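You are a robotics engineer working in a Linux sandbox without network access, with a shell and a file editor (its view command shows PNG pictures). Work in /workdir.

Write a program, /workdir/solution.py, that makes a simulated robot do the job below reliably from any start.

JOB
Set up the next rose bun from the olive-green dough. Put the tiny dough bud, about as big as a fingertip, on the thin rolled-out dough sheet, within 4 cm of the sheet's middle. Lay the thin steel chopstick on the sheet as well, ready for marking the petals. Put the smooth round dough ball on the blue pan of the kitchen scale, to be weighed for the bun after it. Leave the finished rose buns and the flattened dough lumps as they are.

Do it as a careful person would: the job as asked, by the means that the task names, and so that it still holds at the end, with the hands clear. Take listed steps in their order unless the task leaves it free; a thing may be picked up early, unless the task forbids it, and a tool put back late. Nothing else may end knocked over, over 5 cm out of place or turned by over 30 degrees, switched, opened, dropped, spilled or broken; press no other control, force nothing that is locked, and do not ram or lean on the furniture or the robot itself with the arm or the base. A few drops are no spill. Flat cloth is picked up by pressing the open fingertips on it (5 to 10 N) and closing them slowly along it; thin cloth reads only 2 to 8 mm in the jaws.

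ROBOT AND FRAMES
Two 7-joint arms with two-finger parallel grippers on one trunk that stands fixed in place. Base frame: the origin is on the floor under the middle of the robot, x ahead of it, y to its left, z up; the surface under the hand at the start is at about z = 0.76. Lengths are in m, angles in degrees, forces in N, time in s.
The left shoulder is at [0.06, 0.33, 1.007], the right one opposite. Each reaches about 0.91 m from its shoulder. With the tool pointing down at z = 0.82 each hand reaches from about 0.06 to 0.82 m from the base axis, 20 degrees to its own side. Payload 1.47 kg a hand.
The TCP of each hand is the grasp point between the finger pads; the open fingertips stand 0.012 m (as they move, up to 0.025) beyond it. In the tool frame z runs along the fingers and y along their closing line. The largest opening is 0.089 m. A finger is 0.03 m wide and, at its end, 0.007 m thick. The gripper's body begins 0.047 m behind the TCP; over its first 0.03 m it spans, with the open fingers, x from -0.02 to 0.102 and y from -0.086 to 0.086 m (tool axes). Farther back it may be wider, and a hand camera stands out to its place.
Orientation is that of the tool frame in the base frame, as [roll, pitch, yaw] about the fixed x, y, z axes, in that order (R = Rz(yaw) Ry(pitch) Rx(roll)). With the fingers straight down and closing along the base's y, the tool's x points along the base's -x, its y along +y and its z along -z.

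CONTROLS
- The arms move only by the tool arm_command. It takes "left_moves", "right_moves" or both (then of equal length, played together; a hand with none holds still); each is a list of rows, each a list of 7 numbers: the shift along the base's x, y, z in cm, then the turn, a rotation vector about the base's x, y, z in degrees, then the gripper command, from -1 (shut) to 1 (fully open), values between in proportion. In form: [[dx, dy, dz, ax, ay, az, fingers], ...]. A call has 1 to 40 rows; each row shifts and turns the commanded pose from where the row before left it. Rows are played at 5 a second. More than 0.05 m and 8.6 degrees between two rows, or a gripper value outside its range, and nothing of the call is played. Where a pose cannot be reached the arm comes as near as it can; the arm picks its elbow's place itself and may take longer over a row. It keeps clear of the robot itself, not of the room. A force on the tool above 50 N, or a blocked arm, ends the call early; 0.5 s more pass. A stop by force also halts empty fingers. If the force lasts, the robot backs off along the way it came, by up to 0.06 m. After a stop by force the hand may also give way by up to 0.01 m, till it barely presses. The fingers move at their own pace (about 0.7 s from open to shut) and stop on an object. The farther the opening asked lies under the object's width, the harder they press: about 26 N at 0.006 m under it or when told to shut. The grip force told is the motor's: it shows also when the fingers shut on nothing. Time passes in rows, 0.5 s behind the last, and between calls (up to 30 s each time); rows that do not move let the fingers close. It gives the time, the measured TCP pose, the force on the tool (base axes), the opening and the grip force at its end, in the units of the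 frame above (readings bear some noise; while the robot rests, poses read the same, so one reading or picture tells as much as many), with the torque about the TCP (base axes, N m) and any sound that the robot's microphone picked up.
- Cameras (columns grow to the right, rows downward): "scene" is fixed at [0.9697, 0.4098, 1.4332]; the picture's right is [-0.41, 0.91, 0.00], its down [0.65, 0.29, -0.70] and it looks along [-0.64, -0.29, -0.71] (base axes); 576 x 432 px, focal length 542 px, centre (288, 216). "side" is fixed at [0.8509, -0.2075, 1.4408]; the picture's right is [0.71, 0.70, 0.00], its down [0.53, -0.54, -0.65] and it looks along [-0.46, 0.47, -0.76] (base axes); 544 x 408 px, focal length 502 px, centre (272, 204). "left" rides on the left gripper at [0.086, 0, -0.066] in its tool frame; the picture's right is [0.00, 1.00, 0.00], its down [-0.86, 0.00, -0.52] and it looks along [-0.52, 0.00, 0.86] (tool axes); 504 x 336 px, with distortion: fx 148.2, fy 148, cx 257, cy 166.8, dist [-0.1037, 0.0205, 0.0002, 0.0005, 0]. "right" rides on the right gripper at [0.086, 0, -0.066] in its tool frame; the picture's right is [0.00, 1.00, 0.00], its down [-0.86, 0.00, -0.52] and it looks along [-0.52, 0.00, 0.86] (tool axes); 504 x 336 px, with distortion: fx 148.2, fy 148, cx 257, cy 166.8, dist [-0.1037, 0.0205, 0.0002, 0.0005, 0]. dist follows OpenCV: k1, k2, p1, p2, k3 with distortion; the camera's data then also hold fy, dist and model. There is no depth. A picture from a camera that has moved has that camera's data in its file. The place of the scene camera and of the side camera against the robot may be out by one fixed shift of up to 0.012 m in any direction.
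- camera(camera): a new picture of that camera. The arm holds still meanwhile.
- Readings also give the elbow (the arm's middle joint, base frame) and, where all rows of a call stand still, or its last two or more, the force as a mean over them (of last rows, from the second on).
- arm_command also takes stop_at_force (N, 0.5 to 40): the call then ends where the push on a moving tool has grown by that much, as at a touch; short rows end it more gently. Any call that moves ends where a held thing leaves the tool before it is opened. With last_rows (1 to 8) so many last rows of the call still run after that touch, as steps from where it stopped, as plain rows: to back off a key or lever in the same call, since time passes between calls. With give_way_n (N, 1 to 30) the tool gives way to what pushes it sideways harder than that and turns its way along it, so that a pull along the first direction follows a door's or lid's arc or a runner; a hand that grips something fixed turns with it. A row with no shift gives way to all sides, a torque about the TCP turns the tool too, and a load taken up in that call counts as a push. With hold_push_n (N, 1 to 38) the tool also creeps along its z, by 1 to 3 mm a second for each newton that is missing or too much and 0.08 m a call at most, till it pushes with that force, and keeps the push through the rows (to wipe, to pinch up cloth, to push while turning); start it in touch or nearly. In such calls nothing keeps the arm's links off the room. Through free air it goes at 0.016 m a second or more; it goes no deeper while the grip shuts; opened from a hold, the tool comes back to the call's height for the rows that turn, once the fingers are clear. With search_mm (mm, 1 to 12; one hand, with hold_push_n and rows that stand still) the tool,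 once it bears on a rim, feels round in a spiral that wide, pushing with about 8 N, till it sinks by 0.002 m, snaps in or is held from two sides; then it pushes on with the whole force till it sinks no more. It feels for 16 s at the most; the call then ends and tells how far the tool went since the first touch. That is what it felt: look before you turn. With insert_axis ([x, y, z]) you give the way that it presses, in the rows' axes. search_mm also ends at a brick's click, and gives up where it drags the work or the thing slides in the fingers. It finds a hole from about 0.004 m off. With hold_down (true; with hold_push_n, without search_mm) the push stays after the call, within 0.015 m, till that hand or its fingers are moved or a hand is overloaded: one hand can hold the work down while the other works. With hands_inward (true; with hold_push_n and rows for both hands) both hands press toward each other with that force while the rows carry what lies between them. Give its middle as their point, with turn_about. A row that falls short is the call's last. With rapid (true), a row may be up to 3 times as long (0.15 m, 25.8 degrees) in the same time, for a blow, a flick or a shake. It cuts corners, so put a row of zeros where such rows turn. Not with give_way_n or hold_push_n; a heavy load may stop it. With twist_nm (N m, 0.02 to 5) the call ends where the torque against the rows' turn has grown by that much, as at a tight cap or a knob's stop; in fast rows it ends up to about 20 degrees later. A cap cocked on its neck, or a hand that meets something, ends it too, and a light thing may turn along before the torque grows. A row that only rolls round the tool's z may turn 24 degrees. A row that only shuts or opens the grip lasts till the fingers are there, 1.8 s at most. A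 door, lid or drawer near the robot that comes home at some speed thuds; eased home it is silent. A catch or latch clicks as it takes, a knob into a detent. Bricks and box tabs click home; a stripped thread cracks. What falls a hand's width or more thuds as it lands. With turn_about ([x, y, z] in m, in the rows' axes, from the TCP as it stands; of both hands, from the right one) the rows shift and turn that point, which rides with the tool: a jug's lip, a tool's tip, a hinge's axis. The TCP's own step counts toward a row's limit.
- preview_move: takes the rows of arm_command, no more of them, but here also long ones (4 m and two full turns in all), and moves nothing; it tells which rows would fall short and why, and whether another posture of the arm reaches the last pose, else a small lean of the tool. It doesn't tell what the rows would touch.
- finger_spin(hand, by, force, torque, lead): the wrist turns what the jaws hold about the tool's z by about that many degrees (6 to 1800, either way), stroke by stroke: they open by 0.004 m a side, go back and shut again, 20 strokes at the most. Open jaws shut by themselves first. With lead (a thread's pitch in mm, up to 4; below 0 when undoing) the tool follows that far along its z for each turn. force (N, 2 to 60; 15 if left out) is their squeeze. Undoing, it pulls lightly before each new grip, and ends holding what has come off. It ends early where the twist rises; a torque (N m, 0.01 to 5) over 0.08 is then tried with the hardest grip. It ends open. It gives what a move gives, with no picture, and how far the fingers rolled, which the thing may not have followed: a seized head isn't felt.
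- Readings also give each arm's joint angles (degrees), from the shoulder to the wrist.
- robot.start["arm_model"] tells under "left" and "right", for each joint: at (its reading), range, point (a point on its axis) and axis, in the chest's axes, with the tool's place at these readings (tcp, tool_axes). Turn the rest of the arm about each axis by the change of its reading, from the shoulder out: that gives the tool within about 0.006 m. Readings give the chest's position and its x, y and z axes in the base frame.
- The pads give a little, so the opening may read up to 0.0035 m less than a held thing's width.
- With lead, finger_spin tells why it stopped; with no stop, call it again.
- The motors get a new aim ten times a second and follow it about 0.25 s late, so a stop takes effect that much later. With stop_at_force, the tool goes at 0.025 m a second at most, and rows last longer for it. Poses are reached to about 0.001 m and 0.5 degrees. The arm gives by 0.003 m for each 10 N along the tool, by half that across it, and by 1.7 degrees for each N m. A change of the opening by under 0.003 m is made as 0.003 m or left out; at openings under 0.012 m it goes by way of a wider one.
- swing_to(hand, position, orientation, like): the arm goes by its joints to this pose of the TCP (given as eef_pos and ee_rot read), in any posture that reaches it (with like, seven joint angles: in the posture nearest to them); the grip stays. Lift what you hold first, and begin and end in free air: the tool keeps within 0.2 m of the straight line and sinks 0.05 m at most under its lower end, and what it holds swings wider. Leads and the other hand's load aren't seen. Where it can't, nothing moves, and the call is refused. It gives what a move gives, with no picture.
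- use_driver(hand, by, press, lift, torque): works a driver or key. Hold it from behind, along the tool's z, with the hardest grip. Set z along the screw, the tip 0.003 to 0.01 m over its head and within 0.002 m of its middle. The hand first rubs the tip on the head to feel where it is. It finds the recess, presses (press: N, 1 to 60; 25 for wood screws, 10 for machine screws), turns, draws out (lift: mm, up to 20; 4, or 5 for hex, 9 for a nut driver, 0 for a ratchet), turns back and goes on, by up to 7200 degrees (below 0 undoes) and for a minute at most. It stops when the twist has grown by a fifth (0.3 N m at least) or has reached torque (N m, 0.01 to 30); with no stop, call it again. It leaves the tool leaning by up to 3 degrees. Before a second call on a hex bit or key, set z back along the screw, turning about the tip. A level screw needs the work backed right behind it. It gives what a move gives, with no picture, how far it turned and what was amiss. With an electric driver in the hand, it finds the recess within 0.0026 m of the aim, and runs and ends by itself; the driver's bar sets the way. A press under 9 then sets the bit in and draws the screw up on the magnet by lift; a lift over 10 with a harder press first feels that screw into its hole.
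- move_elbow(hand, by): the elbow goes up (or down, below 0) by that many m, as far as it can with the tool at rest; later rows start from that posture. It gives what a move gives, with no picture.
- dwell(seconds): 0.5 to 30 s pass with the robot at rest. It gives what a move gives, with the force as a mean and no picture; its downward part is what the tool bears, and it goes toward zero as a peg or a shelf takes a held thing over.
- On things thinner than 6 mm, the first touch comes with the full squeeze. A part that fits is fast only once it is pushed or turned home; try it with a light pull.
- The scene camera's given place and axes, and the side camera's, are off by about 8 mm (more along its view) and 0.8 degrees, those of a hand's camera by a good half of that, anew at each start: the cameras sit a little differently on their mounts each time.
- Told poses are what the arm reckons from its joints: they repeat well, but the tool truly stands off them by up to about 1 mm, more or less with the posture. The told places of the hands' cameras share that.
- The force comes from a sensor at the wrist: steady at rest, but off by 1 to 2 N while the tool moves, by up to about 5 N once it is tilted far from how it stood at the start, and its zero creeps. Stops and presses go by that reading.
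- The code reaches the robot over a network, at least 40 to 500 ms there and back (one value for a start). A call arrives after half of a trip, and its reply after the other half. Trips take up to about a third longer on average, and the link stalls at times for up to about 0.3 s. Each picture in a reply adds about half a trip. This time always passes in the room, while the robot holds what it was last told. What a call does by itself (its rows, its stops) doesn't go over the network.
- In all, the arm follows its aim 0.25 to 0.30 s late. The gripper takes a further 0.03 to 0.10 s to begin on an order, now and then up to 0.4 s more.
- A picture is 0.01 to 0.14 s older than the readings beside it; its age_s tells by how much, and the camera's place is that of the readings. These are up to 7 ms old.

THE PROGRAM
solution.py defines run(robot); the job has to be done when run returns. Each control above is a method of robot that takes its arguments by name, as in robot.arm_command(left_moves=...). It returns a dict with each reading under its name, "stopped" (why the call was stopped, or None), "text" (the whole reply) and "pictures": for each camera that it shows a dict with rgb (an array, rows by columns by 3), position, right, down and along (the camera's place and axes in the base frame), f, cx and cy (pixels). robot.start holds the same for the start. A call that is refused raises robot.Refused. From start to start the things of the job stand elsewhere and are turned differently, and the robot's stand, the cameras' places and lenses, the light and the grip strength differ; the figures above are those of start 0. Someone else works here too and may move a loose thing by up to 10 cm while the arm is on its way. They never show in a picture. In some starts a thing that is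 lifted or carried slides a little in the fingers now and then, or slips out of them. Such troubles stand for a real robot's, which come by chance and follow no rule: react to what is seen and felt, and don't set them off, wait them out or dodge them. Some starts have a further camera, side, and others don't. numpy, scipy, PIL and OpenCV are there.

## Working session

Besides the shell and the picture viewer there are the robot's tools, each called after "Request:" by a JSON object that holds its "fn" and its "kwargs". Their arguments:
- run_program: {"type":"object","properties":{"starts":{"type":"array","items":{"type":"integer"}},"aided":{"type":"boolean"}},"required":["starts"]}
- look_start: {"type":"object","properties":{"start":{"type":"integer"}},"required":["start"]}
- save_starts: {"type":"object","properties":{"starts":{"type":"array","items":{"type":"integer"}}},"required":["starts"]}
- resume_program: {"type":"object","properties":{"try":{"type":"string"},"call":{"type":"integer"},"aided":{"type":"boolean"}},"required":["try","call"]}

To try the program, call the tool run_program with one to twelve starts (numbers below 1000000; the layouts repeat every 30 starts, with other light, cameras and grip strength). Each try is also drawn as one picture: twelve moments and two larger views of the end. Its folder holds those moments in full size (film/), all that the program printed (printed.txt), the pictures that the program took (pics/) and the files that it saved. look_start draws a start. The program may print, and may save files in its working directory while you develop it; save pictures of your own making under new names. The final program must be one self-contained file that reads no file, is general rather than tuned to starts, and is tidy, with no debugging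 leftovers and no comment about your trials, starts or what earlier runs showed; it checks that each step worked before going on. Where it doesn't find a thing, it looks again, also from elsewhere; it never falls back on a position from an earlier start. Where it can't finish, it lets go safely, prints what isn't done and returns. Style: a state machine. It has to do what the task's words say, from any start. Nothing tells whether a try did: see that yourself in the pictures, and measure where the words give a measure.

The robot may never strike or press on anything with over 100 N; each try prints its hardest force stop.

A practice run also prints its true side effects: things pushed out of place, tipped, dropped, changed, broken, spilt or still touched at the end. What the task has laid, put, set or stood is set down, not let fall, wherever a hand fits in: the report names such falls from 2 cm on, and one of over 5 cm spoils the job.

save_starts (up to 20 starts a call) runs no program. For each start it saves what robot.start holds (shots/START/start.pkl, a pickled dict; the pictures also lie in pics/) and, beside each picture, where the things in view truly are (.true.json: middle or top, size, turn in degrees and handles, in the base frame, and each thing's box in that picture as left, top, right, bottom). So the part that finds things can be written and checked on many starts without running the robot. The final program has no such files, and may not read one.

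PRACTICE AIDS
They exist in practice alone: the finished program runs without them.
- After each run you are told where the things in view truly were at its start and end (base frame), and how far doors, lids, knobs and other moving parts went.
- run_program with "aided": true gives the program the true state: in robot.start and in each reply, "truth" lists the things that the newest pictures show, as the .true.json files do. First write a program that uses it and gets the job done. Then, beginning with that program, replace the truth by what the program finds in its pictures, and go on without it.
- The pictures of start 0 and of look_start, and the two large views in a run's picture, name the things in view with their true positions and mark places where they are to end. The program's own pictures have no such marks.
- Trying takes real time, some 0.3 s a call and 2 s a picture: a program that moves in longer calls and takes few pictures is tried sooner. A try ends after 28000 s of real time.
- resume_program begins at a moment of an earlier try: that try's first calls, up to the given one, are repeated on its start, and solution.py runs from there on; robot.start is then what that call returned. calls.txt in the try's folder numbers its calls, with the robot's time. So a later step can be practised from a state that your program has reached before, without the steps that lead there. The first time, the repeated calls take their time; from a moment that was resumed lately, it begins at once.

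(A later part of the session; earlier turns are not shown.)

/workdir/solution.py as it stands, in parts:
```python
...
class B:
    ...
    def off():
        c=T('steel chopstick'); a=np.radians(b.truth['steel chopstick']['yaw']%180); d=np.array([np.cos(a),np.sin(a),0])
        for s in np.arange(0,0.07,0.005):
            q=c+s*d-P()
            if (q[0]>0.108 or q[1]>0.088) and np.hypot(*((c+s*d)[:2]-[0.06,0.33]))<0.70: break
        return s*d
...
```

```bash
cd /workdir; cat > dev/geo.py <<'E'
import numpy as np, cv2, pickle
from scipy.spatial.transform import Rotation as Rot
from scipy.optimize import least_squares
class V:
    def __init__(s,p,off=np.zeros(6)):
        s.rgb=p['rgb']; R=np.array([p['right'],p['down'],p['along']],float)
        u,_,vt=np.linalg.svd(R); R=u@vt
        s.c=np.array(p['position'])+off[:3]@R; s.R=Rot.from_rotvec(off[3:]).as_matrix()@R
        s.K=np.array([[p['f'],0,p['cx']],[0,p.get('fy',p['f']),p['cy']],[0,0,1.]]); s.d=np.array(p.get('dist',np.zeros(5)),float)
    def proj(s,P):
        q=(np.asarray(P)-s.c)@s.R.T; x,y=q[...,0]/q[...,2],q[...,1]/q[...,2]; r=x*x+y*y; k1,k2,p1,p2,k3=s.d
        f=1+k1*r+k2*r*r+k3*r**3
        return np.stack([(x*f+2*p1*x*y+p2*(r+2*x*x))*s.K[0,0]+s.K[0,2]-.5,(y*f+p1*(r+2*y*y)+2*p2*x*y)*s.K[1,1]+s.K[1,2]-.5],-1)
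    def ortho(s,z,x0,x1,y0,y1,res=0.001):
        X,Y=np.meshgrid(np.arange(x0,x1,res),np.arange(y0,y1,res),indexing='ij')
        P=np.stack([X,Y,X*0+z],-1); uv=s.proj(P).astype(np.float32); uv[((P-s.c)@s.R[2])<0.02]=-9
        return cv2.remap(s.rgb,uv[...,0],uv[...,1],cv2.INTER_CUBIC)
def olive(rgb):
    h=cv2.cvtColor(rgb,cv2.COLOR_RGB2HSV); return ((h[...,0]>17)&(h[...,0]<34)&(h[...,1]>150)&(h[...,2]>40)).astype(np.uint8)
def load(r): return pickle.load(open(f'runs/{r}/log.pkl','rb'))
def fit(L):
    obs=[]
    for l in L:
        if l['cam']!='left' or l['tag'] not in('over','over2','over3','cal_open','bud87','bud81','stick_y0','stick87','ball88','ball83','budput2','stickput2'): continue
        v=V(l['pic']); n,lab,st,cen=cv2.connectedComponentsWithStats(olive(v.rgb))
        for name,r in(('dough bud',0.0068),('dough ball',0.019)):
            c=np.array(l['truth'][name]['centre'])+[0,0,0.0005]
            if c[2]>0.776 or (name=='dough bud' and c[2]>0.7665): continue
            u=v.proj(c); dep=(c-v.c)@v.R[2]
            if dep<0.05 or np.hypot(*(u-[257,167]))>110: continue
            d=np.hypot(*(cen-u).T); d[0]=99; i=d.argmin(); a=np.pi*(r*148/dep)**2
            if d[i]<14 and 0.6<st[i,4]/a<1.6: obs.append((l['pic'],c,cen[i]))
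    f=lambda o:np.concatenate([V(p,o).proj(c)-u for p,c,u in obs]+[o[3:]/0.02])
    r=least_squares(f,np.zeros(6),loss='soft_l1',f_scale=0.4); return r.x,len(obs),np.median(abs(r.fun))
if __name__=='__main__':
    for s in (6,7,12,20,26,29):
        o,n,e=fit(load(f'005_start{s}')); print(s,np.round(o[:3]*1000,1),np.round(np.degrees(o[3:]),2),n,round(e,2))
E
python3 dev/geo.py; cat > dev/o1.py <<'E'
import sys; sys.path.insert(0,'dev')
from geo import *
L=load('005_start20'); o=fit(L)[0]; g=lambda t:[l for l in L if l['tag']==t][0]
ims=[]
for t,z in(('over2',0.763),('stick_y0',0.795),('over',0.783)):
    im=V(g(t)['pic'],o).ortho(z,0.34,0.68,-0.14,0.12,0.0005)
    cv2.rectangle(im,(int((-0.112+0.14)*2000),int((0.369-0.34)*2000)),(int((0.038+0.14)*2000),int((0.571-0.34)*2000)),(255,0,0),1); ims.append(im)
top=np.hstack(ims); rows=[]
for s,t in((20,'stick_y0'),(6,'stick_y0'),(12,'stick87'),(26,'stick_y0')):
    L=load(f'005_start{s}'); o=fit(L)[0]; l=g(t); c=l['truth']['steel chopstick']['centre']
    rows.append(V(l['pic'],o).ortho(0.763,c[0]-0.02,c[0]+0.02,c[1]-0.0975,c[1]+0.0975,0.00025)[:160,:780])
cv2.imwrite('dev/show.png',np.vstack([top[:,:1560],np.hstack(rows[:2]),np.hstack(rows[2:])])[...,::-1])
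E
python3 dev/o1.py
```

```text
6 [ 0.7  3.  -0.8] [-0.47  0.26  0.02] 9 0.24
7 [1.4 0.3 3.6] [-0.35  0.28 -0.37] 9 0.24
12 [-0.1  2.8  3.9] [-0.28 -0.21 -0.04] 10 0.15
20 [-5.7  3.9 -5.2] [-0.94 -0.16  0.66] 15 0.18
26 [ 8.   6.3 -9.9] [ 0.18  0.08 -0.11] 9 0.15
29 [ 2.9  1.6 -2.1] [ 0.02 -0.09  0.08] 9 0.17
```

View /workdir/dev/show.png

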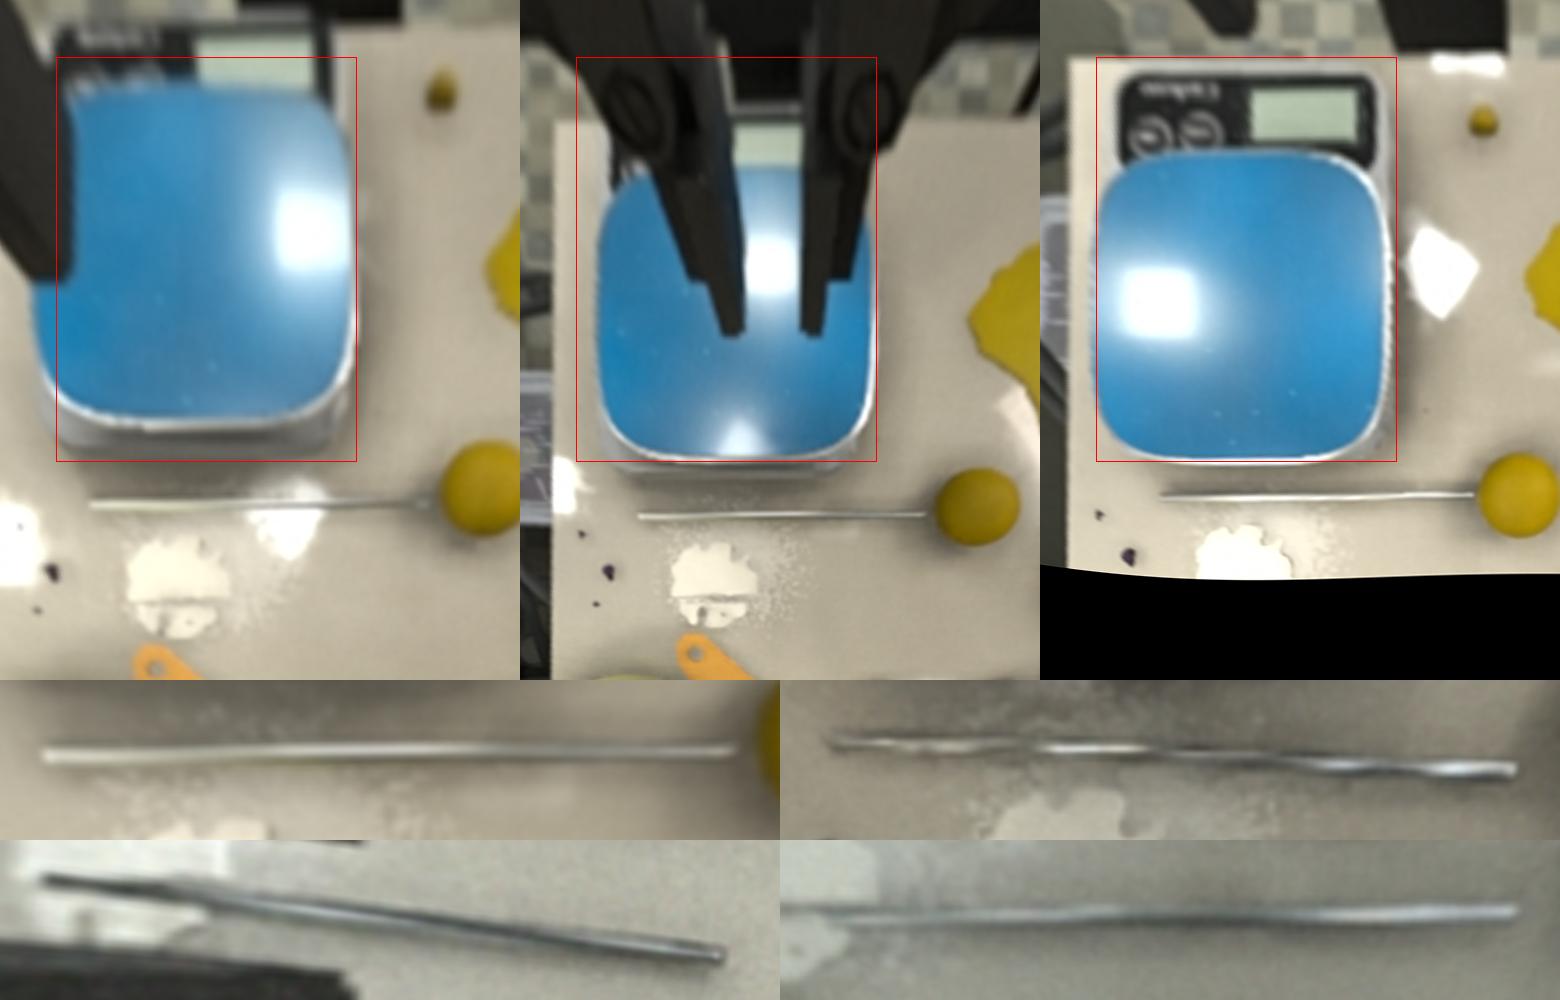

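```bash
cd /workdir; cat > dev/o2.py <<'E'
import sys; sys.path.insert(0,'dev')
from geo import *
rows=[]
for s in (6,7,12,26):
    L=load(f'005_start{s}'); o=fit(L)[0]; g=lambda t:[l for l in L if l['tag']==t][0]; ims=[]
    for t in('budput1','budput2','stickput2','final'):
        l=g(t); c=l['truth']['dough bud']['centre']
        im=V(l['pic'],o).ortho(0.768,c[0]-0.05,c[0]+0.05,c[1]-0.05,c[1]+0.05,0.0005)[:200,:200].copy(); im[99:101,99:101]=(255,0,0); ims.append(im)
    for t in('budlift','budover','ballover'):
        ims.append(cv2.resize(g(t)['pic']['rgb'][150:250,207:307],(200,200),interpolation=cv2.INTER_CUBIC))
    rows.append(np.hstack(ims))
cv2.imwrite('dev/show.png',np.vstack(rows)[...,::-1])
E
python3 dev/o2.py
```

```text
(no output)
```

View /workdir/dev/show.png

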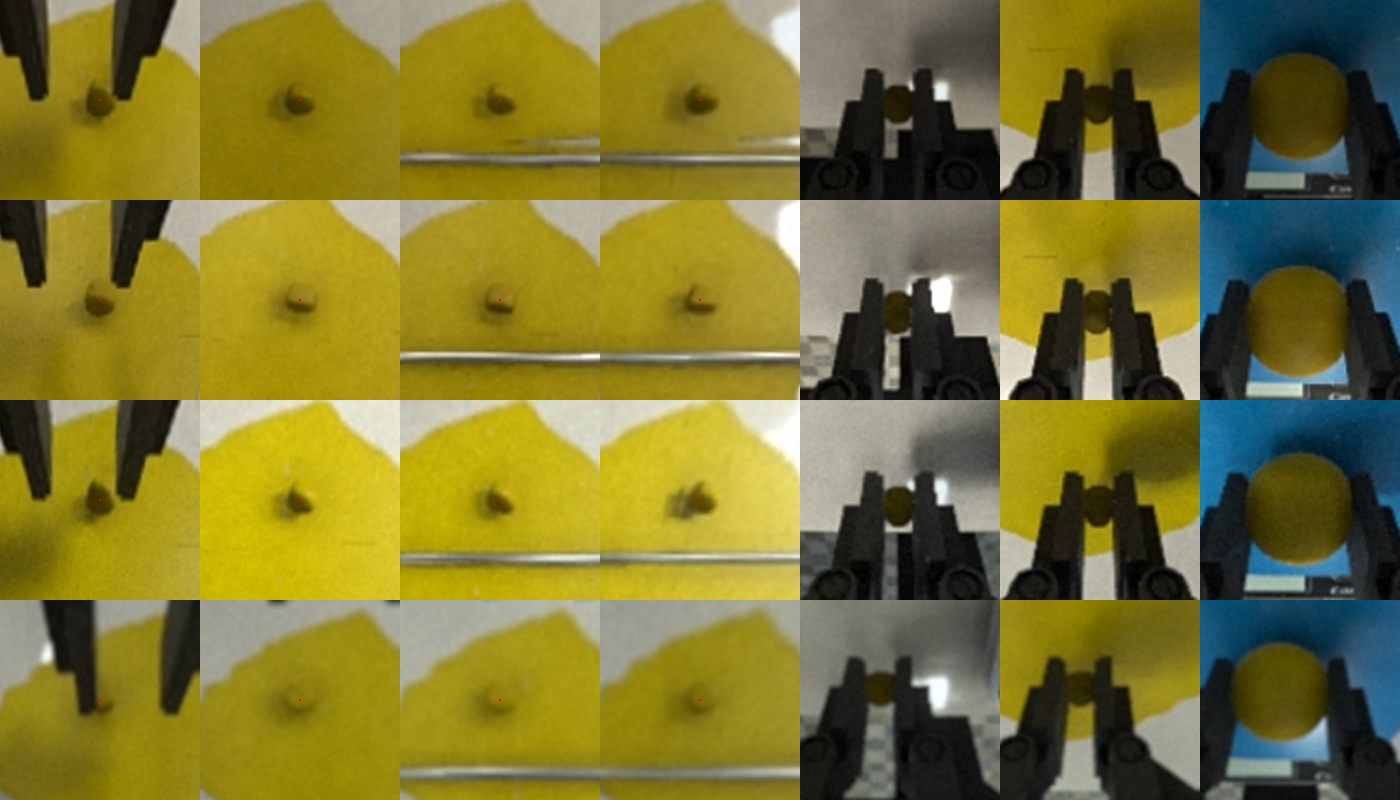

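```bash
cd /workdir; cat > dev/col.py <<'E'
import sys; sys.path.insert(0,'dev')
from geo import *
import json,glob
S={}
for s in range(40):
    d=pickle.load(open(f'shots/{s}/start.pkl','rb'))
    T={t['name']:t for t in json.load(open(f'shots/{s}/pics/000_right.true.json'))['things']}
    T.update({t['name']:t for t in json.load(open(f'shots/{s}/pics/000_scene.true.json'))['things']})
    sh=np.array(T['dough sheet']['centre']); o=sh-[0.481,0.229,0.761]
    pts={'sheet':sh,'ball':np.array(T['dough ball']['centre'])+[0,0,0.008],'pan':np.array(T["scale's pan"]['top']),'table':o+[0.42,0.31,0.76],'table2':o+[0.47,0.12,0.76],'wood':o+[0.6,0.6,0.74],'scraper':o+[0.725,0.02,0.761]}
    for c,p in d['pictures'].items():
        v=V(p)
        for k,q in pts.items():
            u=v.proj(q).round().astype(int)
            if 3<u[0]<v.rgb.shape[1]-3 and 3<u[1]<(v.rgb.shape[0]-3 if c in('scene','side') else 190):
                if k in('ball','scraper') and c in('scene','side'): continue
                r,g,b=np.median(v.rgb[u[1]-1:u[1]+2,u[0]-1:u[0]+2].reshape(-1,3),0)+1
                S.setdefault(k,[]).append((g/r,b/g,max(r,g,b)))
for k,a in S.items(): print(k,len(a),*[n+str(np.round(np.percentile(np.array(a)[:,i],[0,3,50,97,100]),2)) for i,n in enumerate(('g/r','b/g','max'))])
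E
python3 dev/col.py
```

```text
sheet 160 g/r[0.79 0.8  0.86 0.93 0.99] b/g[0.   0.01 0.06 0.43 0.53] max[119.   133.54 180.5  234.23 249.  ]
pan 158 g/r[1.06 1.19 3.14 4.47 5.41] b/g[1.04 1.13 1.38 1.44 1.55] max[105.   111.71 151.   196.29 248.  ]
table 160 g/r[0.88 0.91 0.96 1.03 1.09] b/g[0.83 0.85 0.92 1.   1.01] max[ 77.   149.31 204.   256.   256.  ]
table2 160 g/r[0.87 0.88 0.95 1.06 2.15] b/g[0.83 0.84 0.91 0.99 1.35] max[108.   123.31 175.5  245.23 256.  ]
ball 69 g/r[0.75 0.77 0.83 0.88 0.89] b/g[0.04 0.05 0.15 0.28 0.3 ] max[102.   113.   157.   213.52 229.  ]
wood 120 g/r[0.62 0.66 0.73 0.97 1.07] b/g[0.54 0.58 0.65 0.92 1.03] max[105.   114.13 179.   247.   256.  ]
scraper 5 g/r[0.68 0.68 0.74 0.86 0.87] b/g[0.19 0.22 0.45 0.51 0.51] max[ 98.    98.24 108.   176.   176.  ]
```

```bash
cd /workdir; cat > dev/p1_vision.py <<'E'
"""Set up the next rose bun: bud and chopstick onto the dough sheet, ball onto the scale's pan.

The left hand does the work and its camera does the measuring. A state machine takes the three
things in turn through find, aim, grasp, lift, carry, set down and verify, and goes back to
finding a thing whenever a picture or a reading shows that a step has not worked.
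Lengths are in m, angles in degrees, forces in N.
"""
from dataclasses import dataclass
from enum import Enum, auto

import cv2
import numpy as np
from scipy.ndimage import map_coordinates
from scipy.optimize import minimize
from scipy.spatial.transform import Rotation

# The table and what is on it.
TABLE = 0.76
SHEET_TOP = TABLE + 0.002
PAN_TOP = TABLE + 0.035
PANEL_TOP = TABLE + 0.023
PANEL_DEPTH = 0.055
SHEET_AREA = (0.009, 0.022)
PAN_SIDES = (0.115, 0.165)
STICK_LENGTH = 0.171

# The hand. A pose is given for the point between the fingertips.
FULL_OPENING = 0.0887
TIP_BEYOND_TCP = 0.025
FINGER_HALF_WIDTH = 0.015
TIP_THICKNESS = 0.006
FINGER_THICKNESS = 0.0145
CAMERA_IN_TOOL = np.array([0.086, 0.0, -0.066])
CAMERA_AXES_IN_TOOL = np.array([[0.0, 1.0, 0.0], [-0.8564, 0.0, -0.5163], [-0.5163, 0.0, 0.8564]])


@dataclass(frozen=True)
class Thing:
    """One of the three things to be moved."""
    name: str
    radius: float
    half_height: float
    opening: float      # of the jaws around it, before the grip and after the release


BUD = Thing("dough bud", 0.0068, 0.006, 0.028)
STICK = Thing("chopstick", 0.003, 0.003, 0.015)
BALL = Thing("dough ball", 0.0215, 0.015, 0.058)


@dataclass
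class Sighting:
    """Where a thing lies; angle is the chopstick's direction."""
    xy: np.ndarray
    angle: float = 0.0
    score: float = 0.0


@dataclass
class Patch:
    """A level outline: the sheet or the pan."""
    xy: np.ndarray
    outline: np.ndarray

    def depth_of(self, xy):
        """How far a point lies inside the outline (below zero: outside)."""
        contour = (self.outline * 1000).astype(np.float32)
        return cv2.pointPolygonTest(contour, (float(xy[0] * 1000), float(xy[1] * 1000)), True) / 1000


# ---------------------------------------------------------------- geometry

def heading(angle):
    """Unit vector(s) in the plane."""
    angle = np.radians(angle)
    return np.stack([np.cos(angle), np.sin(angle)], -1)


def at_height(xy, z):
    xy = np.asarray(xy, float)
    return np.concatenate([xy, np.full(xy.shape[:-1] + (1,), z)], -1)


def distance(a, b):
    return float(np.linalg.norm(np.subtract(a, b)))


def angle_between_lines(a, b):
    return abs((a - b + 90) % 180 - 90)


def disc(radius):
    size = 2 * int(round(radius)) + 1
    return cv2.getStructuringElement(cv2.MORPH_ELLIPSE, (size, size))


def blur(image, sigma):
    return cv2.GaussianBlur(image.astype(np.float32), (0, 0), sigma)


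def tip_reach(opening):
    """How far the fingertips stand beyond the TCP: the fingers swing on parallel links."""
    link, open_spread = 0.055, 0.0355
    spread = open_spread - (FULL_OPENING - opening) / 2
    return 0.012 + np.sqrt(link ** 2 - spread ** 2) - np.sqrt(link ** 2 - open_spread ** 2)


class Grid:
    """A square raster on a level plane; rows run along the base's x, columns along its y."""

    def __init__(self, centre, half_side, step):
        self.step = step
        self.size = 2 * int(half_side / step) + 1
        self.origin = np.asarray(centre[:2], float) - step * (self.size // 2)

    def place(self, cells):
        return self.origin + np.asarray(cells) * self.step

    def points(self):
        return self.place(np.moveaxis(np.indices((self.size, self.size)), 0, -1))

    def read(self, image, xy, outside=0.0):
        cells = np.moveaxis((np.asarray(xy) - self.origin) / self.step, -1, 0)
        return map_coordinates(image.astype(np.float32, copy=False), cells, order=1, cval=outside)

    def fill(self, outline):
        mask = np.zeros((self.size, self.size), np.uint8)
        corners = ((outline - self.origin) / self.step)[:, ::-1]
        cv2.fillPoly(mask, [np.round(corners * 16).astype(np.int32)], 1, shift=4)
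        return mask

    def outline(self, contour):
        return self.place(contour[:, 0, ::-1])


class View:
    """A picture with its camera. Colours are scaled so that the pale table is about (1, 1, 1).

    For a hand camera, shift corrects its place (in its own axes) and opening tells where the
    fingers hide the room.
    """

    def __init__(self, picture, shift=(0.0, 0.0, 0.0), opening=None):
        u, _, vt = np.linalg.svd(np.array([picture[k] for k in ("right", "down", "along")], float))
        self.axes = u @ vt
        self.shift = np.asarray(shift, float)
        self.eye = np.asarray(picture["position"], float) + self.shift @ self.axes
        self.focal = np.array([picture["f"], picture.get("fy", picture["f"])])
        self.centre = np.array([picture["cx"], picture["cy"]]) - 0.5
        self.distortion = picture.get("dist", np.zeros(5))
        rgb = np.asarray(picture["rgb"], np.float32)
        self.unhidden = np.ones(rgb.shape[:2], np.uint8)
        if opening is not None:
            self._hide_hand(opening)
        brightest = rgb.max(-1)
        pale = (rgb.min(-1) > 0.7 * brightest) & (brightest < 250) & (self.unhidden > 0)
        pale &= brightest > 0.6 * np.percentile(brightest[pale], 90)
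        self.colour = rgb / np.median(rgb[pale], axis=0)

    def _hide_hand(self, opening):
        tip = tip_reach(opening)
        inner, outer = opening / 2 - 0.002, opening / 2 + FINGER_THICKNESS + 0.002
        boxes = [([(-0.02, 0.02), (-0.075, 0.075), (-0.06, -0.047)])]
        for side in (-1, 1):
            boxes.append([(-0.018, 0.018), (side * inner, side * outer), (tip - 0.06, tip + 0.002)])
            boxes.append([(-0.018, 0.018), (side * inner, side * (outer + 0.04)), (-0.06, tip - 0.05)])
        for box in boxes:
            corners = np.stack(np.meshgrid(*[np.linspace(*span, 4) for span in box]), -1)
            pixels = self.tool_pixels(corners.reshape(-1, 3)).astype(np.int32)
            cv2.fillConvexPoly(self.unhidden, cv2.convexHull(pixels), 0)
        body_row = self.tool_pixels(np.array([0.02, 0.0, -0.04]))[1]
        self.unhidden[int(body_row):] = 0

    def _pixels(self, seen):
        """Column and row of points given in the camera's axes."""
        x, y = np.moveaxis(seen[..., :2] / np.maximum(seen[..., 2:], 1e-3), -1, 0)
        k1, k2, p1, p2, k3 = self.distortion
        r2 = np.minimum(x * x + y * y, 25.0)
        radial = 1 + r2 * (k1 + r2 * (k2 + r2 * k3))
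        bent = np.stack([x * radial + 2 * p1 * x * y + p2 * (r2 + 2 * x * x),
                         y * radial + p1 * (r2 + 2 * y * y) + 2 * p2 * x * y], -1)
        return np.clip(bent * self.focal + self.centre, -1e4, 1e4)

    def pixels(self, points):
        return self._pixels((points - self.eye) @ self.axes.T)

    def tool_pixels(self, points, shift=None):
        """Pixels of points that ride with the hand, given in the tool frame."""
        shift = self.shift if shift is None else shift
        return self._pixels((points - CAMERA_IN_TOOL) @ CAMERA_AXES_IN_TOOL.T - shift)

    def sample(self, xy, z, max_slant=62.0):
        """Colours at a two-dimensional array of places at height z, and which of them are seen."""
        pixels = self.pixels(at_height(xy, z)).astype(np.float32)
        colour = cv2.remap(self.colour, pixels, None, cv2.INTER_CUBIC, borderMode=cv2.BORDER_REPLICATE)
        seen = cv2.remap(self.unhidden, pixels, None, cv2.INTER_NEAREST) > 0
        steep = np.linalg.norm(xy - self.eye[:2], axis=-1) < (self.eye[2] - z) * np.tan(np.radians(max_slant))
        return np.maximum(colour, 0), seen & steep


# ---------------------------------------------------------------- perception

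def is_dough(colour):
    r, g, b = np.moveaxis(colour, -1, 0)
    return (b < 0.62 * g) & (g > 0.79 * r) & (g < 1.04 * r) & (g > 0.12)


def is_blue(colour):
    r, g, b = np.moveaxis(colour, -1, 0)
    return (r < 0.75 * b) & (b > 1.08 * g) & (g > r) & (b > 0.3)


def is_coloured(colour):
    brightest = colour.max(-1)
    return (colour.min(-1) < 0.6 * brightest) & (brightest > 0.15)


def measure_camera_shift(view, opening):
    """The hand camera's offset on its mount, from the dark fingers' outline; None if unclear."""
    tip, inner = tip_reach(opening), opening / 2
    edges = []
    for side in (-1, 1):
        path = np.array([[FINGER_HALF_WIDTH, side * (inner + TIP_THICKNESS), tip - 0.007],
                         [FINGER_HALF_WIDTH, side * (inner + TIP_THICKNESS), tip],
                         [FINGER_HALF_WIDTH, side * inner, tip],
                         [-FINGER_HALF_WIDTH, side * inner, tip],
                         [-FINGER_HALF_WIDTH, side * inner, tip - 0.02]])
        for start, end in zip(path, path[1:]):
            run_x, run_y = view.tool_pixels(end) - view.tool_pixels(start)
            outward = side * np.array([-run_y, run_x]) / np.hypot(run_x, run_y)
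            edges += [(start + (end - start) * f, outward) for f in np.linspace(0.2, 0.8, 5)]
    points, outward = map(np.array, zip(*edges))
    lit = np.minimum(view.colour.max(-1), 0.6)

    def contrast(shifts, reach):
        pixels = view.tool_pixels(points, shifts[..., None, :])
        outside, inside = (map_coordinates(lit, np.moveaxis((pixels + s * outward)[..., ::-1], -1, 0), order=1)
                           for s in (reach, -reach))
        return (outside - inside).mean(-1)

    steps = np.arange(-0.021, 0.0211, 0.0015)
    shifts = np.stack(np.meshgrid(steps, steps, steps), -1).reshape(-1, 3)
    best = shifts[contrast(shifts, 2.0).argmax()]
    simplex = best + np.vstack([np.zeros(3), 0.001 * np.eye(3)])
    best = minimize(lambda s: -contrast(s, 1.2), best, method="Nelder-Mead",
                    options={"initial_simplex": simplex, "xatol": 5e-5}).x
    return best if contrast(best, 2.5) > 0.25 else None


def whole_outlines(mask, seen):
    """The contours of a mask that no hidden part of the picture cuts off by much."""
    border = cv2.dilate((~seen).astype(np.uint8), disc(3))
    contours = cv2.findContours(mask.astype(np.uint8), cv2.RETR_EXTERNAL, cv2.CHAIN_APPROX_NONE)[0]
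    return [c for c in contours if border[c[:, 0, 1], c[:, 0, 0]].mean() < 0.04]


def patch_from(grid, contour):
    moments = cv2.moments(contour)
    middle = np.array([moments["m01"], moments["m00"] and moments["m10"]]) / moments["m00"]
    return Patch(grid.place(middle), grid.outline(contour))


def find_sheet(view, around, radius):
    """The wide, even stretch of dough."""
    grid = Grid(around, radius, 0.002)
    colour, seen = view.sample(grid.points(), SHEET_TOP)
    dough = (is_dough(colour) & seen).astype(np.uint8)
    solid = cv2.morphologyEx(cv2.morphologyEx(dough, cv2.MORPH_CLOSE, disc(3)), cv2.MORPH_OPEN, disc(2))
    core = cv2.morphologyEx(solid, cv2.MORPH_OPEN, disc(0.03 / grid.step))
    solid &= cv2.dilate(core, disc(0.02 / grid.step))
    shade = np.log(colour[..., 1] + 0.05)
    roughness = np.abs(blur(shade, 1) - blur(shade, 3))
    found = []
    for contour in whole_outlines(solid, seen):
        if SHEET_AREA[0] < cv2.contourArea(contour) * grid.step ** 2 < SHEET_AREA[1]:
            patch = patch_from(grid, contour)
            inside = cv2.erode(grid.fill(patch.outline), disc(4)) > 0
            found.append((np.median(roughness[inside]), patch))
    roughness, patch = min(found, key=lambda item: item[0], default=(1.0, None))
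    return patch if roughness < 0.02 else None


def find_pan(view, around, radius):
    """The blue, rounded square; its hull bridges glare and whatever lies on it."""
    grid = Grid(around, radius, 0.0015)
    colour, seen = view.sample(grid.points(), PAN_TOP)
    blue = cv2.morphologyEx((is_blue(colour) & seen).astype(np.uint8), cv2.MORPH_OPEN, disc(2))
    blue = cv2.morphologyEx(blue, cv2.MORPH_CLOSE, disc(4))
    found = []
    for contour in whole_outlines(blue, seen):
        hull = cv2.convexHull(contour)
        sides = np.array(cv2.minAreaRect(hull)[1]) * grid.step
        if PAN_SIDES[0] < sides.min() and sides.max() < PAN_SIDES[1]:
            found.append((cv2.contourArea(hull) * grid.step ** 2 / sides.prod(), patch_from(grid, hull)))
    fullness, patch = max(found, key=lambda item: item[0], default=(0.0, None))
    return patch if fullness > 0.8 else None


def scale_footprint(view, pan):
    """The scale's outline: the pan's rectangle, drawn out on the side of the dark key panel."""
    middle, sides, angle = cv2.minAreaRect((pan.outline * 1000).astype(np.float32))
    middle, half = np.array(middle) / 1000, np.array(sides) / 2000 + 0.004
    axes = heading(np.array([angle, angle + 90]))
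    darkness = {}
    for k in (0, 1):
        for sign in (-1, 1):
            out, across = np.meshgrid(half[k] + np.linspace(0.012, 0.042, 8), np.linspace(-0.055, 0.055, 24))
            strip = middle + sign * out[..., None] * axes[k] + across[..., None] * axes[1 - k]
            colour, seen = view.sample(strip, PANEL_TOP)
            darkness[k, sign] = ((colour.max(-1) < 0.33) & seen).mean() * (colour.max(-1) > 0.7).any()
    k, sign = max(darkness, key=darkness.get)
    middle = middle + sign * axes[k] * PANEL_DEPTH / 2
    half[k] += PANEL_DEPTH / 2
    corner = 0.02
    round_about = heading(np.arange(5, 360, 10))
    return middle + (np.sign(round_about) * (half - corner) + corner * round_about) @ axes


def find_round(view, thing, around, radius, surface=TABLE, sheet=None):
    """The bud or the ball: dough inside the outline that it would show, an edge all round it."""
    z = surface + thing.half_height
    grid = Grid(around, radius + 2 * thing.radius, 0.001)
    colour, seen = view.sample(grid.points(), z)
    colour = blur(colour, 0.7)
    dough = is_dough(colour) & seen
    depth = cv2.distanceTransform(dough.astype(np.uint8), cv2.DIST_L2, 5) * grid.step
    cells = np.argwhere(depth > 0.6 * thing.radius)
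    if thing is BALL:
        cells = cells[(cells % 2 == 0).all(1)]
    places = grid.place(cells)
    places = places[np.linalg.norm(places - around, axis=1) < radius]
    if not len(places):
        return None

    on_sheet = np.zeros_like(dough)
    if sheet is not None:
        parallax = (view.eye[2] - z) / (view.eye[2] - SHEET_TOP)
        outline = view.eye[:2] + (sheet.outline - view.eye[:2]) * parallax
        on_sheet = cv2.dilate(grid.fill(outline), disc(3)) > 0
    shade = np.log(colour[..., 1] + 0.05)
    spokes = heading(np.arange(0, 360, 15))
    margin = 0.0025 if thing is BALL else 0.002

    def rim(places, beyond):
        """The outline seen from the camera: a circle, drawn out along the line of sight."""
        slope = (places - view.eye[:2]) / (view.eye[2] - z)
        tangent = np.linalg.norm(slope, axis=1, keepdims=True) + 1e-6
        stretch = np.hypot(thing.radius, thing.half_height * tangent) - thing.radius
        away = (slope / tangent)[:, None]
        along = (spokes * away).sum(-1, keepdims=True)
        return places[:, None] + spokes * (thing.radius + beyond) + stretch[:, None] * along * away

    def edge_score(places):
        inner, outer = rim(places, -margin), rim(places, margin)
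        step = np.abs(grid.read(shade, outer) - grid.read(shade, inner))
        step += np.abs(grid.read(colour[..., 2], outer) - grid.read(colour[..., 2], inner))
        step = np.sort(step * grid.read(seen, outer) * grid.read(dough, inner), axis=1)
        evidence = step / (step + 0.1)
        return (evidence.mean(1) + evidence[:, 2:len(spokes) // 2].mean(1)) / 2

    score = edge_score(places)
    if thing is BALL:
        texture = np.abs(blur(shade, 1.2) - (blur(shade, 3) * 2 - blur(shade, 4.1)))
        texture = cv2.filter2D(texture, -1, disc(13) / disc(13).sum())
        score *= np.clip(2 - grid.read(texture, places) / BALL_TEXTURE, 0, 1)
        needed = 0.42
    else:
        crowded = grid.read(dough & ~on_sheet, rim(places, 0.005)).mean(1)
        score *= crowded < 0.25
        bare = grid.read(~dough, rim(places, 0.005)).mean(1)
        needed = 0.2 + 0.6 * np.minimum(bare, 0.5)
    best = (score - needed).argmax()
    if (score - needed)[best] < 0:
        return None
    close_by = places[best] + Grid((0, 0), 0.003, 0.0005).points().reshape(-1, 2)
    weights = np.exp(edge_score(close_by) * 40)
    return Sighting(weights @ close_by / weights.sum(), score=float(score[best]))


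BALL_TEXTURE = 0.012


def ridge_strength(colour, cells_per_mm):
    """How much each cell looks like part of a thin line along the rows of the raster."""
    colour = cv2.blur(colour, (int(7 * cells_per_mm) | 1, 1))
    across = np.ones((int(9 * cells_per_mm) | 1, 1), np.uint8)
    ridge = cv2.morphologyEx(colour, cv2.MORPH_CLOSE, across) - cv2.morphologyEx(colour, cv2.MORPH_OPEN, across)
    ridge = cv2.GaussianBlur(ridge.max(-1), (1, 0), 0, sigmaY=1.5 * cells_per_mm)
    return ridge ** 2 / (ridge ** 2 + 0.1 ** 2)


def stick_ground(view, xy, scale):
    """Colours about the chopstick's height, where they are seen, and where it could be lying."""
    z = TABLE + STICK.radius
    colour, seen = view.sample(xy, z)
    possible = (colour.max(-1) > 0.4) & (~is_coloured(colour) | is_dough(colour) | is_blue(colour))
    if scale is not None:
        pixels = view.pixels(at_height(xy, z)).astype(np.float32)
        edge = np.zeros_like(view.unhidden)
        corners = np.vstack([view.pixels(at_height(scale.footprint, h)) for h in (TABLE, PAN_TOP - 0.005)])
        cv2.fillConvexPoly(edge, cv2.convexHull(corners.astype(np.int32)), 1)
        inner = scale.pan.xy + 0.85 * (scale.pan.outline - scale.pan.xy)
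        cv2.fillPoly(edge, [view.pixels(at_height(inner, PAN_TOP)).astype(np.int32)], 0)
        seen &= cv2.remap(edge, pixels, None, cv2.INTER_NEAREST) == 0
    return colour, seen, possible


def find_stick(views, around, radius, scale=None, angles=range(0, 180, 3)):
    """The chopstick: a lone thin line of its length on which the views agree."""
    grid = Grid(around, radius + 0.6 * STICK_LENGTH, 0.00125)
    per_mm, size = 0.001 / grid.step, (grid.size, grid.size)
    middle = (grid.size // 2, grid.size // 2)
    layers = [stick_ground(view, grid.points(), scale) for view in views]
    flank, length = int(round(9 * per_mm)), int(STICK_LENGTH / grid.step) | 1
    within = np.hypot(*(np.indices(size) - middle[0])) * grid.step < radius
    best = None
    for angle in angles:
        turn = cv2.getRotationMatrix2D(middle, 90 - angle, 1)
        total, weight = np.zeros(size, np.float32), np.zeros(size, np.float32)
        for colour, seen, possible in layers:
            ridge = ridge_strength(cv2.warpAffine(colour, turn, size), per_mm)
            flags = cv2.warpAffine(np.dstack([seen, possible]).astype(np.uint8), turn, size)
            seen = cv2.erode(flags[..., 0], np.ones((5, 1), np.uint8))
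            beside = np.maximum(np.roll(ridge, flank, 0), np.roll(ridge, -flank, 0))
            ground = np.roll(flags[..., 1], flank, 0) & np.roll(flags[..., 1], -flank, 0)
            total += seen * ground * (ridge - 0.7 * beside)
            weight += seen
        evidence = (total - 0.12 * weight) / np.maximum(weight, 1)
        score = cv2.blur(evidence, (length, 1), borderType=cv2.BORDER_CONSTANT) * within
        row, column = np.unravel_index(score.argmax(), size)
        if best is None or score[row, column] > best.score:
            cell = cv2.invertAffineTransform(turn) @ [column, row, 1]
            best = Sighting(grid.place(cell[::-1]), float(angle), float(score[row, column]))
    return refine_stick(views, best, scale) if best.score > STICK_SCORE else None


STICK_SCORE = 0.15


def refine_stick(views, stick, scale):
    """Fit the line to the middle of the ridge, piece by piece along it."""
    step = 0.0005
    along, across = np.arange(-0.08, 0.08, step), np.arange(-0.014, 0.0141, step)
    for _ in range(2):
        forward, sideways = heading(stick.angle), heading(stick.angle + 90)
        strip = stick.xy + along[None, :, None] * forward + across[:, None, None] * sideways
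        ridge = 0
        for view in views:
            colour, seen, _ = stick_ground(view, strip, scale)
            ridge = ridge + ridge_strength(colour, 0.001 / step) * seen[np.abs(across) < 0.005].all(0)
        core = np.abs(across) < 0.0065
        ridge = np.maximum(ridge[core] - 0.5 * ridge[core].max(0), 0)
        weight = np.sqrt(ridge.sum(0))
        if (weight > 0).sum() < 40:
            break
        offset = across[core] @ ridge / (ridge.sum(0) + 1e-6)
        slope, shift = np.polyfit(along, offset, 1, w=weight)
        weight = weight / (1 + ((offset - shift - slope * along) / 0.001) ** 2)
        slope, shift = np.polyfit(along, offset, 1, w=weight)
        stick = Sighting(stick.xy + shift * sideways, (stick.angle + np.degrees(slope)) % 180, stick.score)
    return stick


@dataclass
class Scale:
    pan: Patch
    footprint: np.ndarray
E
cat > dev/ev.py <<'E'
import sys,pickle,time,importlib.util,numpy as np,cv2,glob,json
sys.path.insert(0,'dev')
import geo
def mod(p='dev/p1_vision.py'):
    sp=importlib.util.spec_from_file_location('S',p); S=importlib.util.module_from_spec(sp); sys.modules['S']=S; sp.loader.exec_module(S); return S
E
cat > dev/t1.py <<'E'
import sys; sys.path.insert(0,'dev')
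from ev import *
S=mod()
for s in (6,7,12,20,26,29):
    L=geo.load(f'005_start{s}'); o=geo.fit(L)[0]; out=[]
    for t in('cal_open','cal_60','bud87','ball88'):
        l=[l for l in L if l['tag']==t][0]; w=l['state']['left_opening']; t0=time.time()
        sh=S.measure_camera_shift(S.View(l['pic'],opening=w),w); out.append(None if sh is None else np.round(sh*1000,1).tolist())
    # equivalent shift at the finger tip from the truth fit
    q=(np.array([0,0,0.022])-S.CAMERA_IN_TOOL)@S.CAMERA_AXES_IN_TOOL.T
    eq=q-geo.Rot.from_rotvec(o[3:]).as_matrix()@(q-o[:3])
    print(s,np.round(eq*1000,1),out,round(time.time()-t0,2))
E
python3 dev/t1.py
```

```text
6 [ 0.2  2.1 -0.6] [[0.6, 0.7, 3.2], [0.5, 0.3, 4.4], None, [0.7, 0.5, 4.0]] 0.12
7 [ 0.6 -0.4  3.8] [[0.7, -2.5, 7.4], [0.8, -2.7, 8.1], None, [0.9, -2.5, 7.8]] 0.12
12 [0.3 2.2 4. ] [[0.4, 0.2, 7.6], [0.4, -0.0, 8.8], None, [0.5, -0.1, 8.1]] 0.12
20 [-5.1  1.8 -4.7] [[-5.4, -0.7, -0.9], [-5.6, -0.8, -0.5], None, [-5.5, -0.7, -0.5]] 0.17
26 [ 7.8  6.7 -9.9] [[8.1, 3.8, -5.0], [8.0, 3.8, -3.6], None, [7.9, 4.1, -3.9]] 0.12
29 [ 3.1  1.6 -2.1] [[2.9, -1.0, 2.1], [2.9, -1.0, 3.1], None, [2.9, -0.9, 3.1]] 0.12
```

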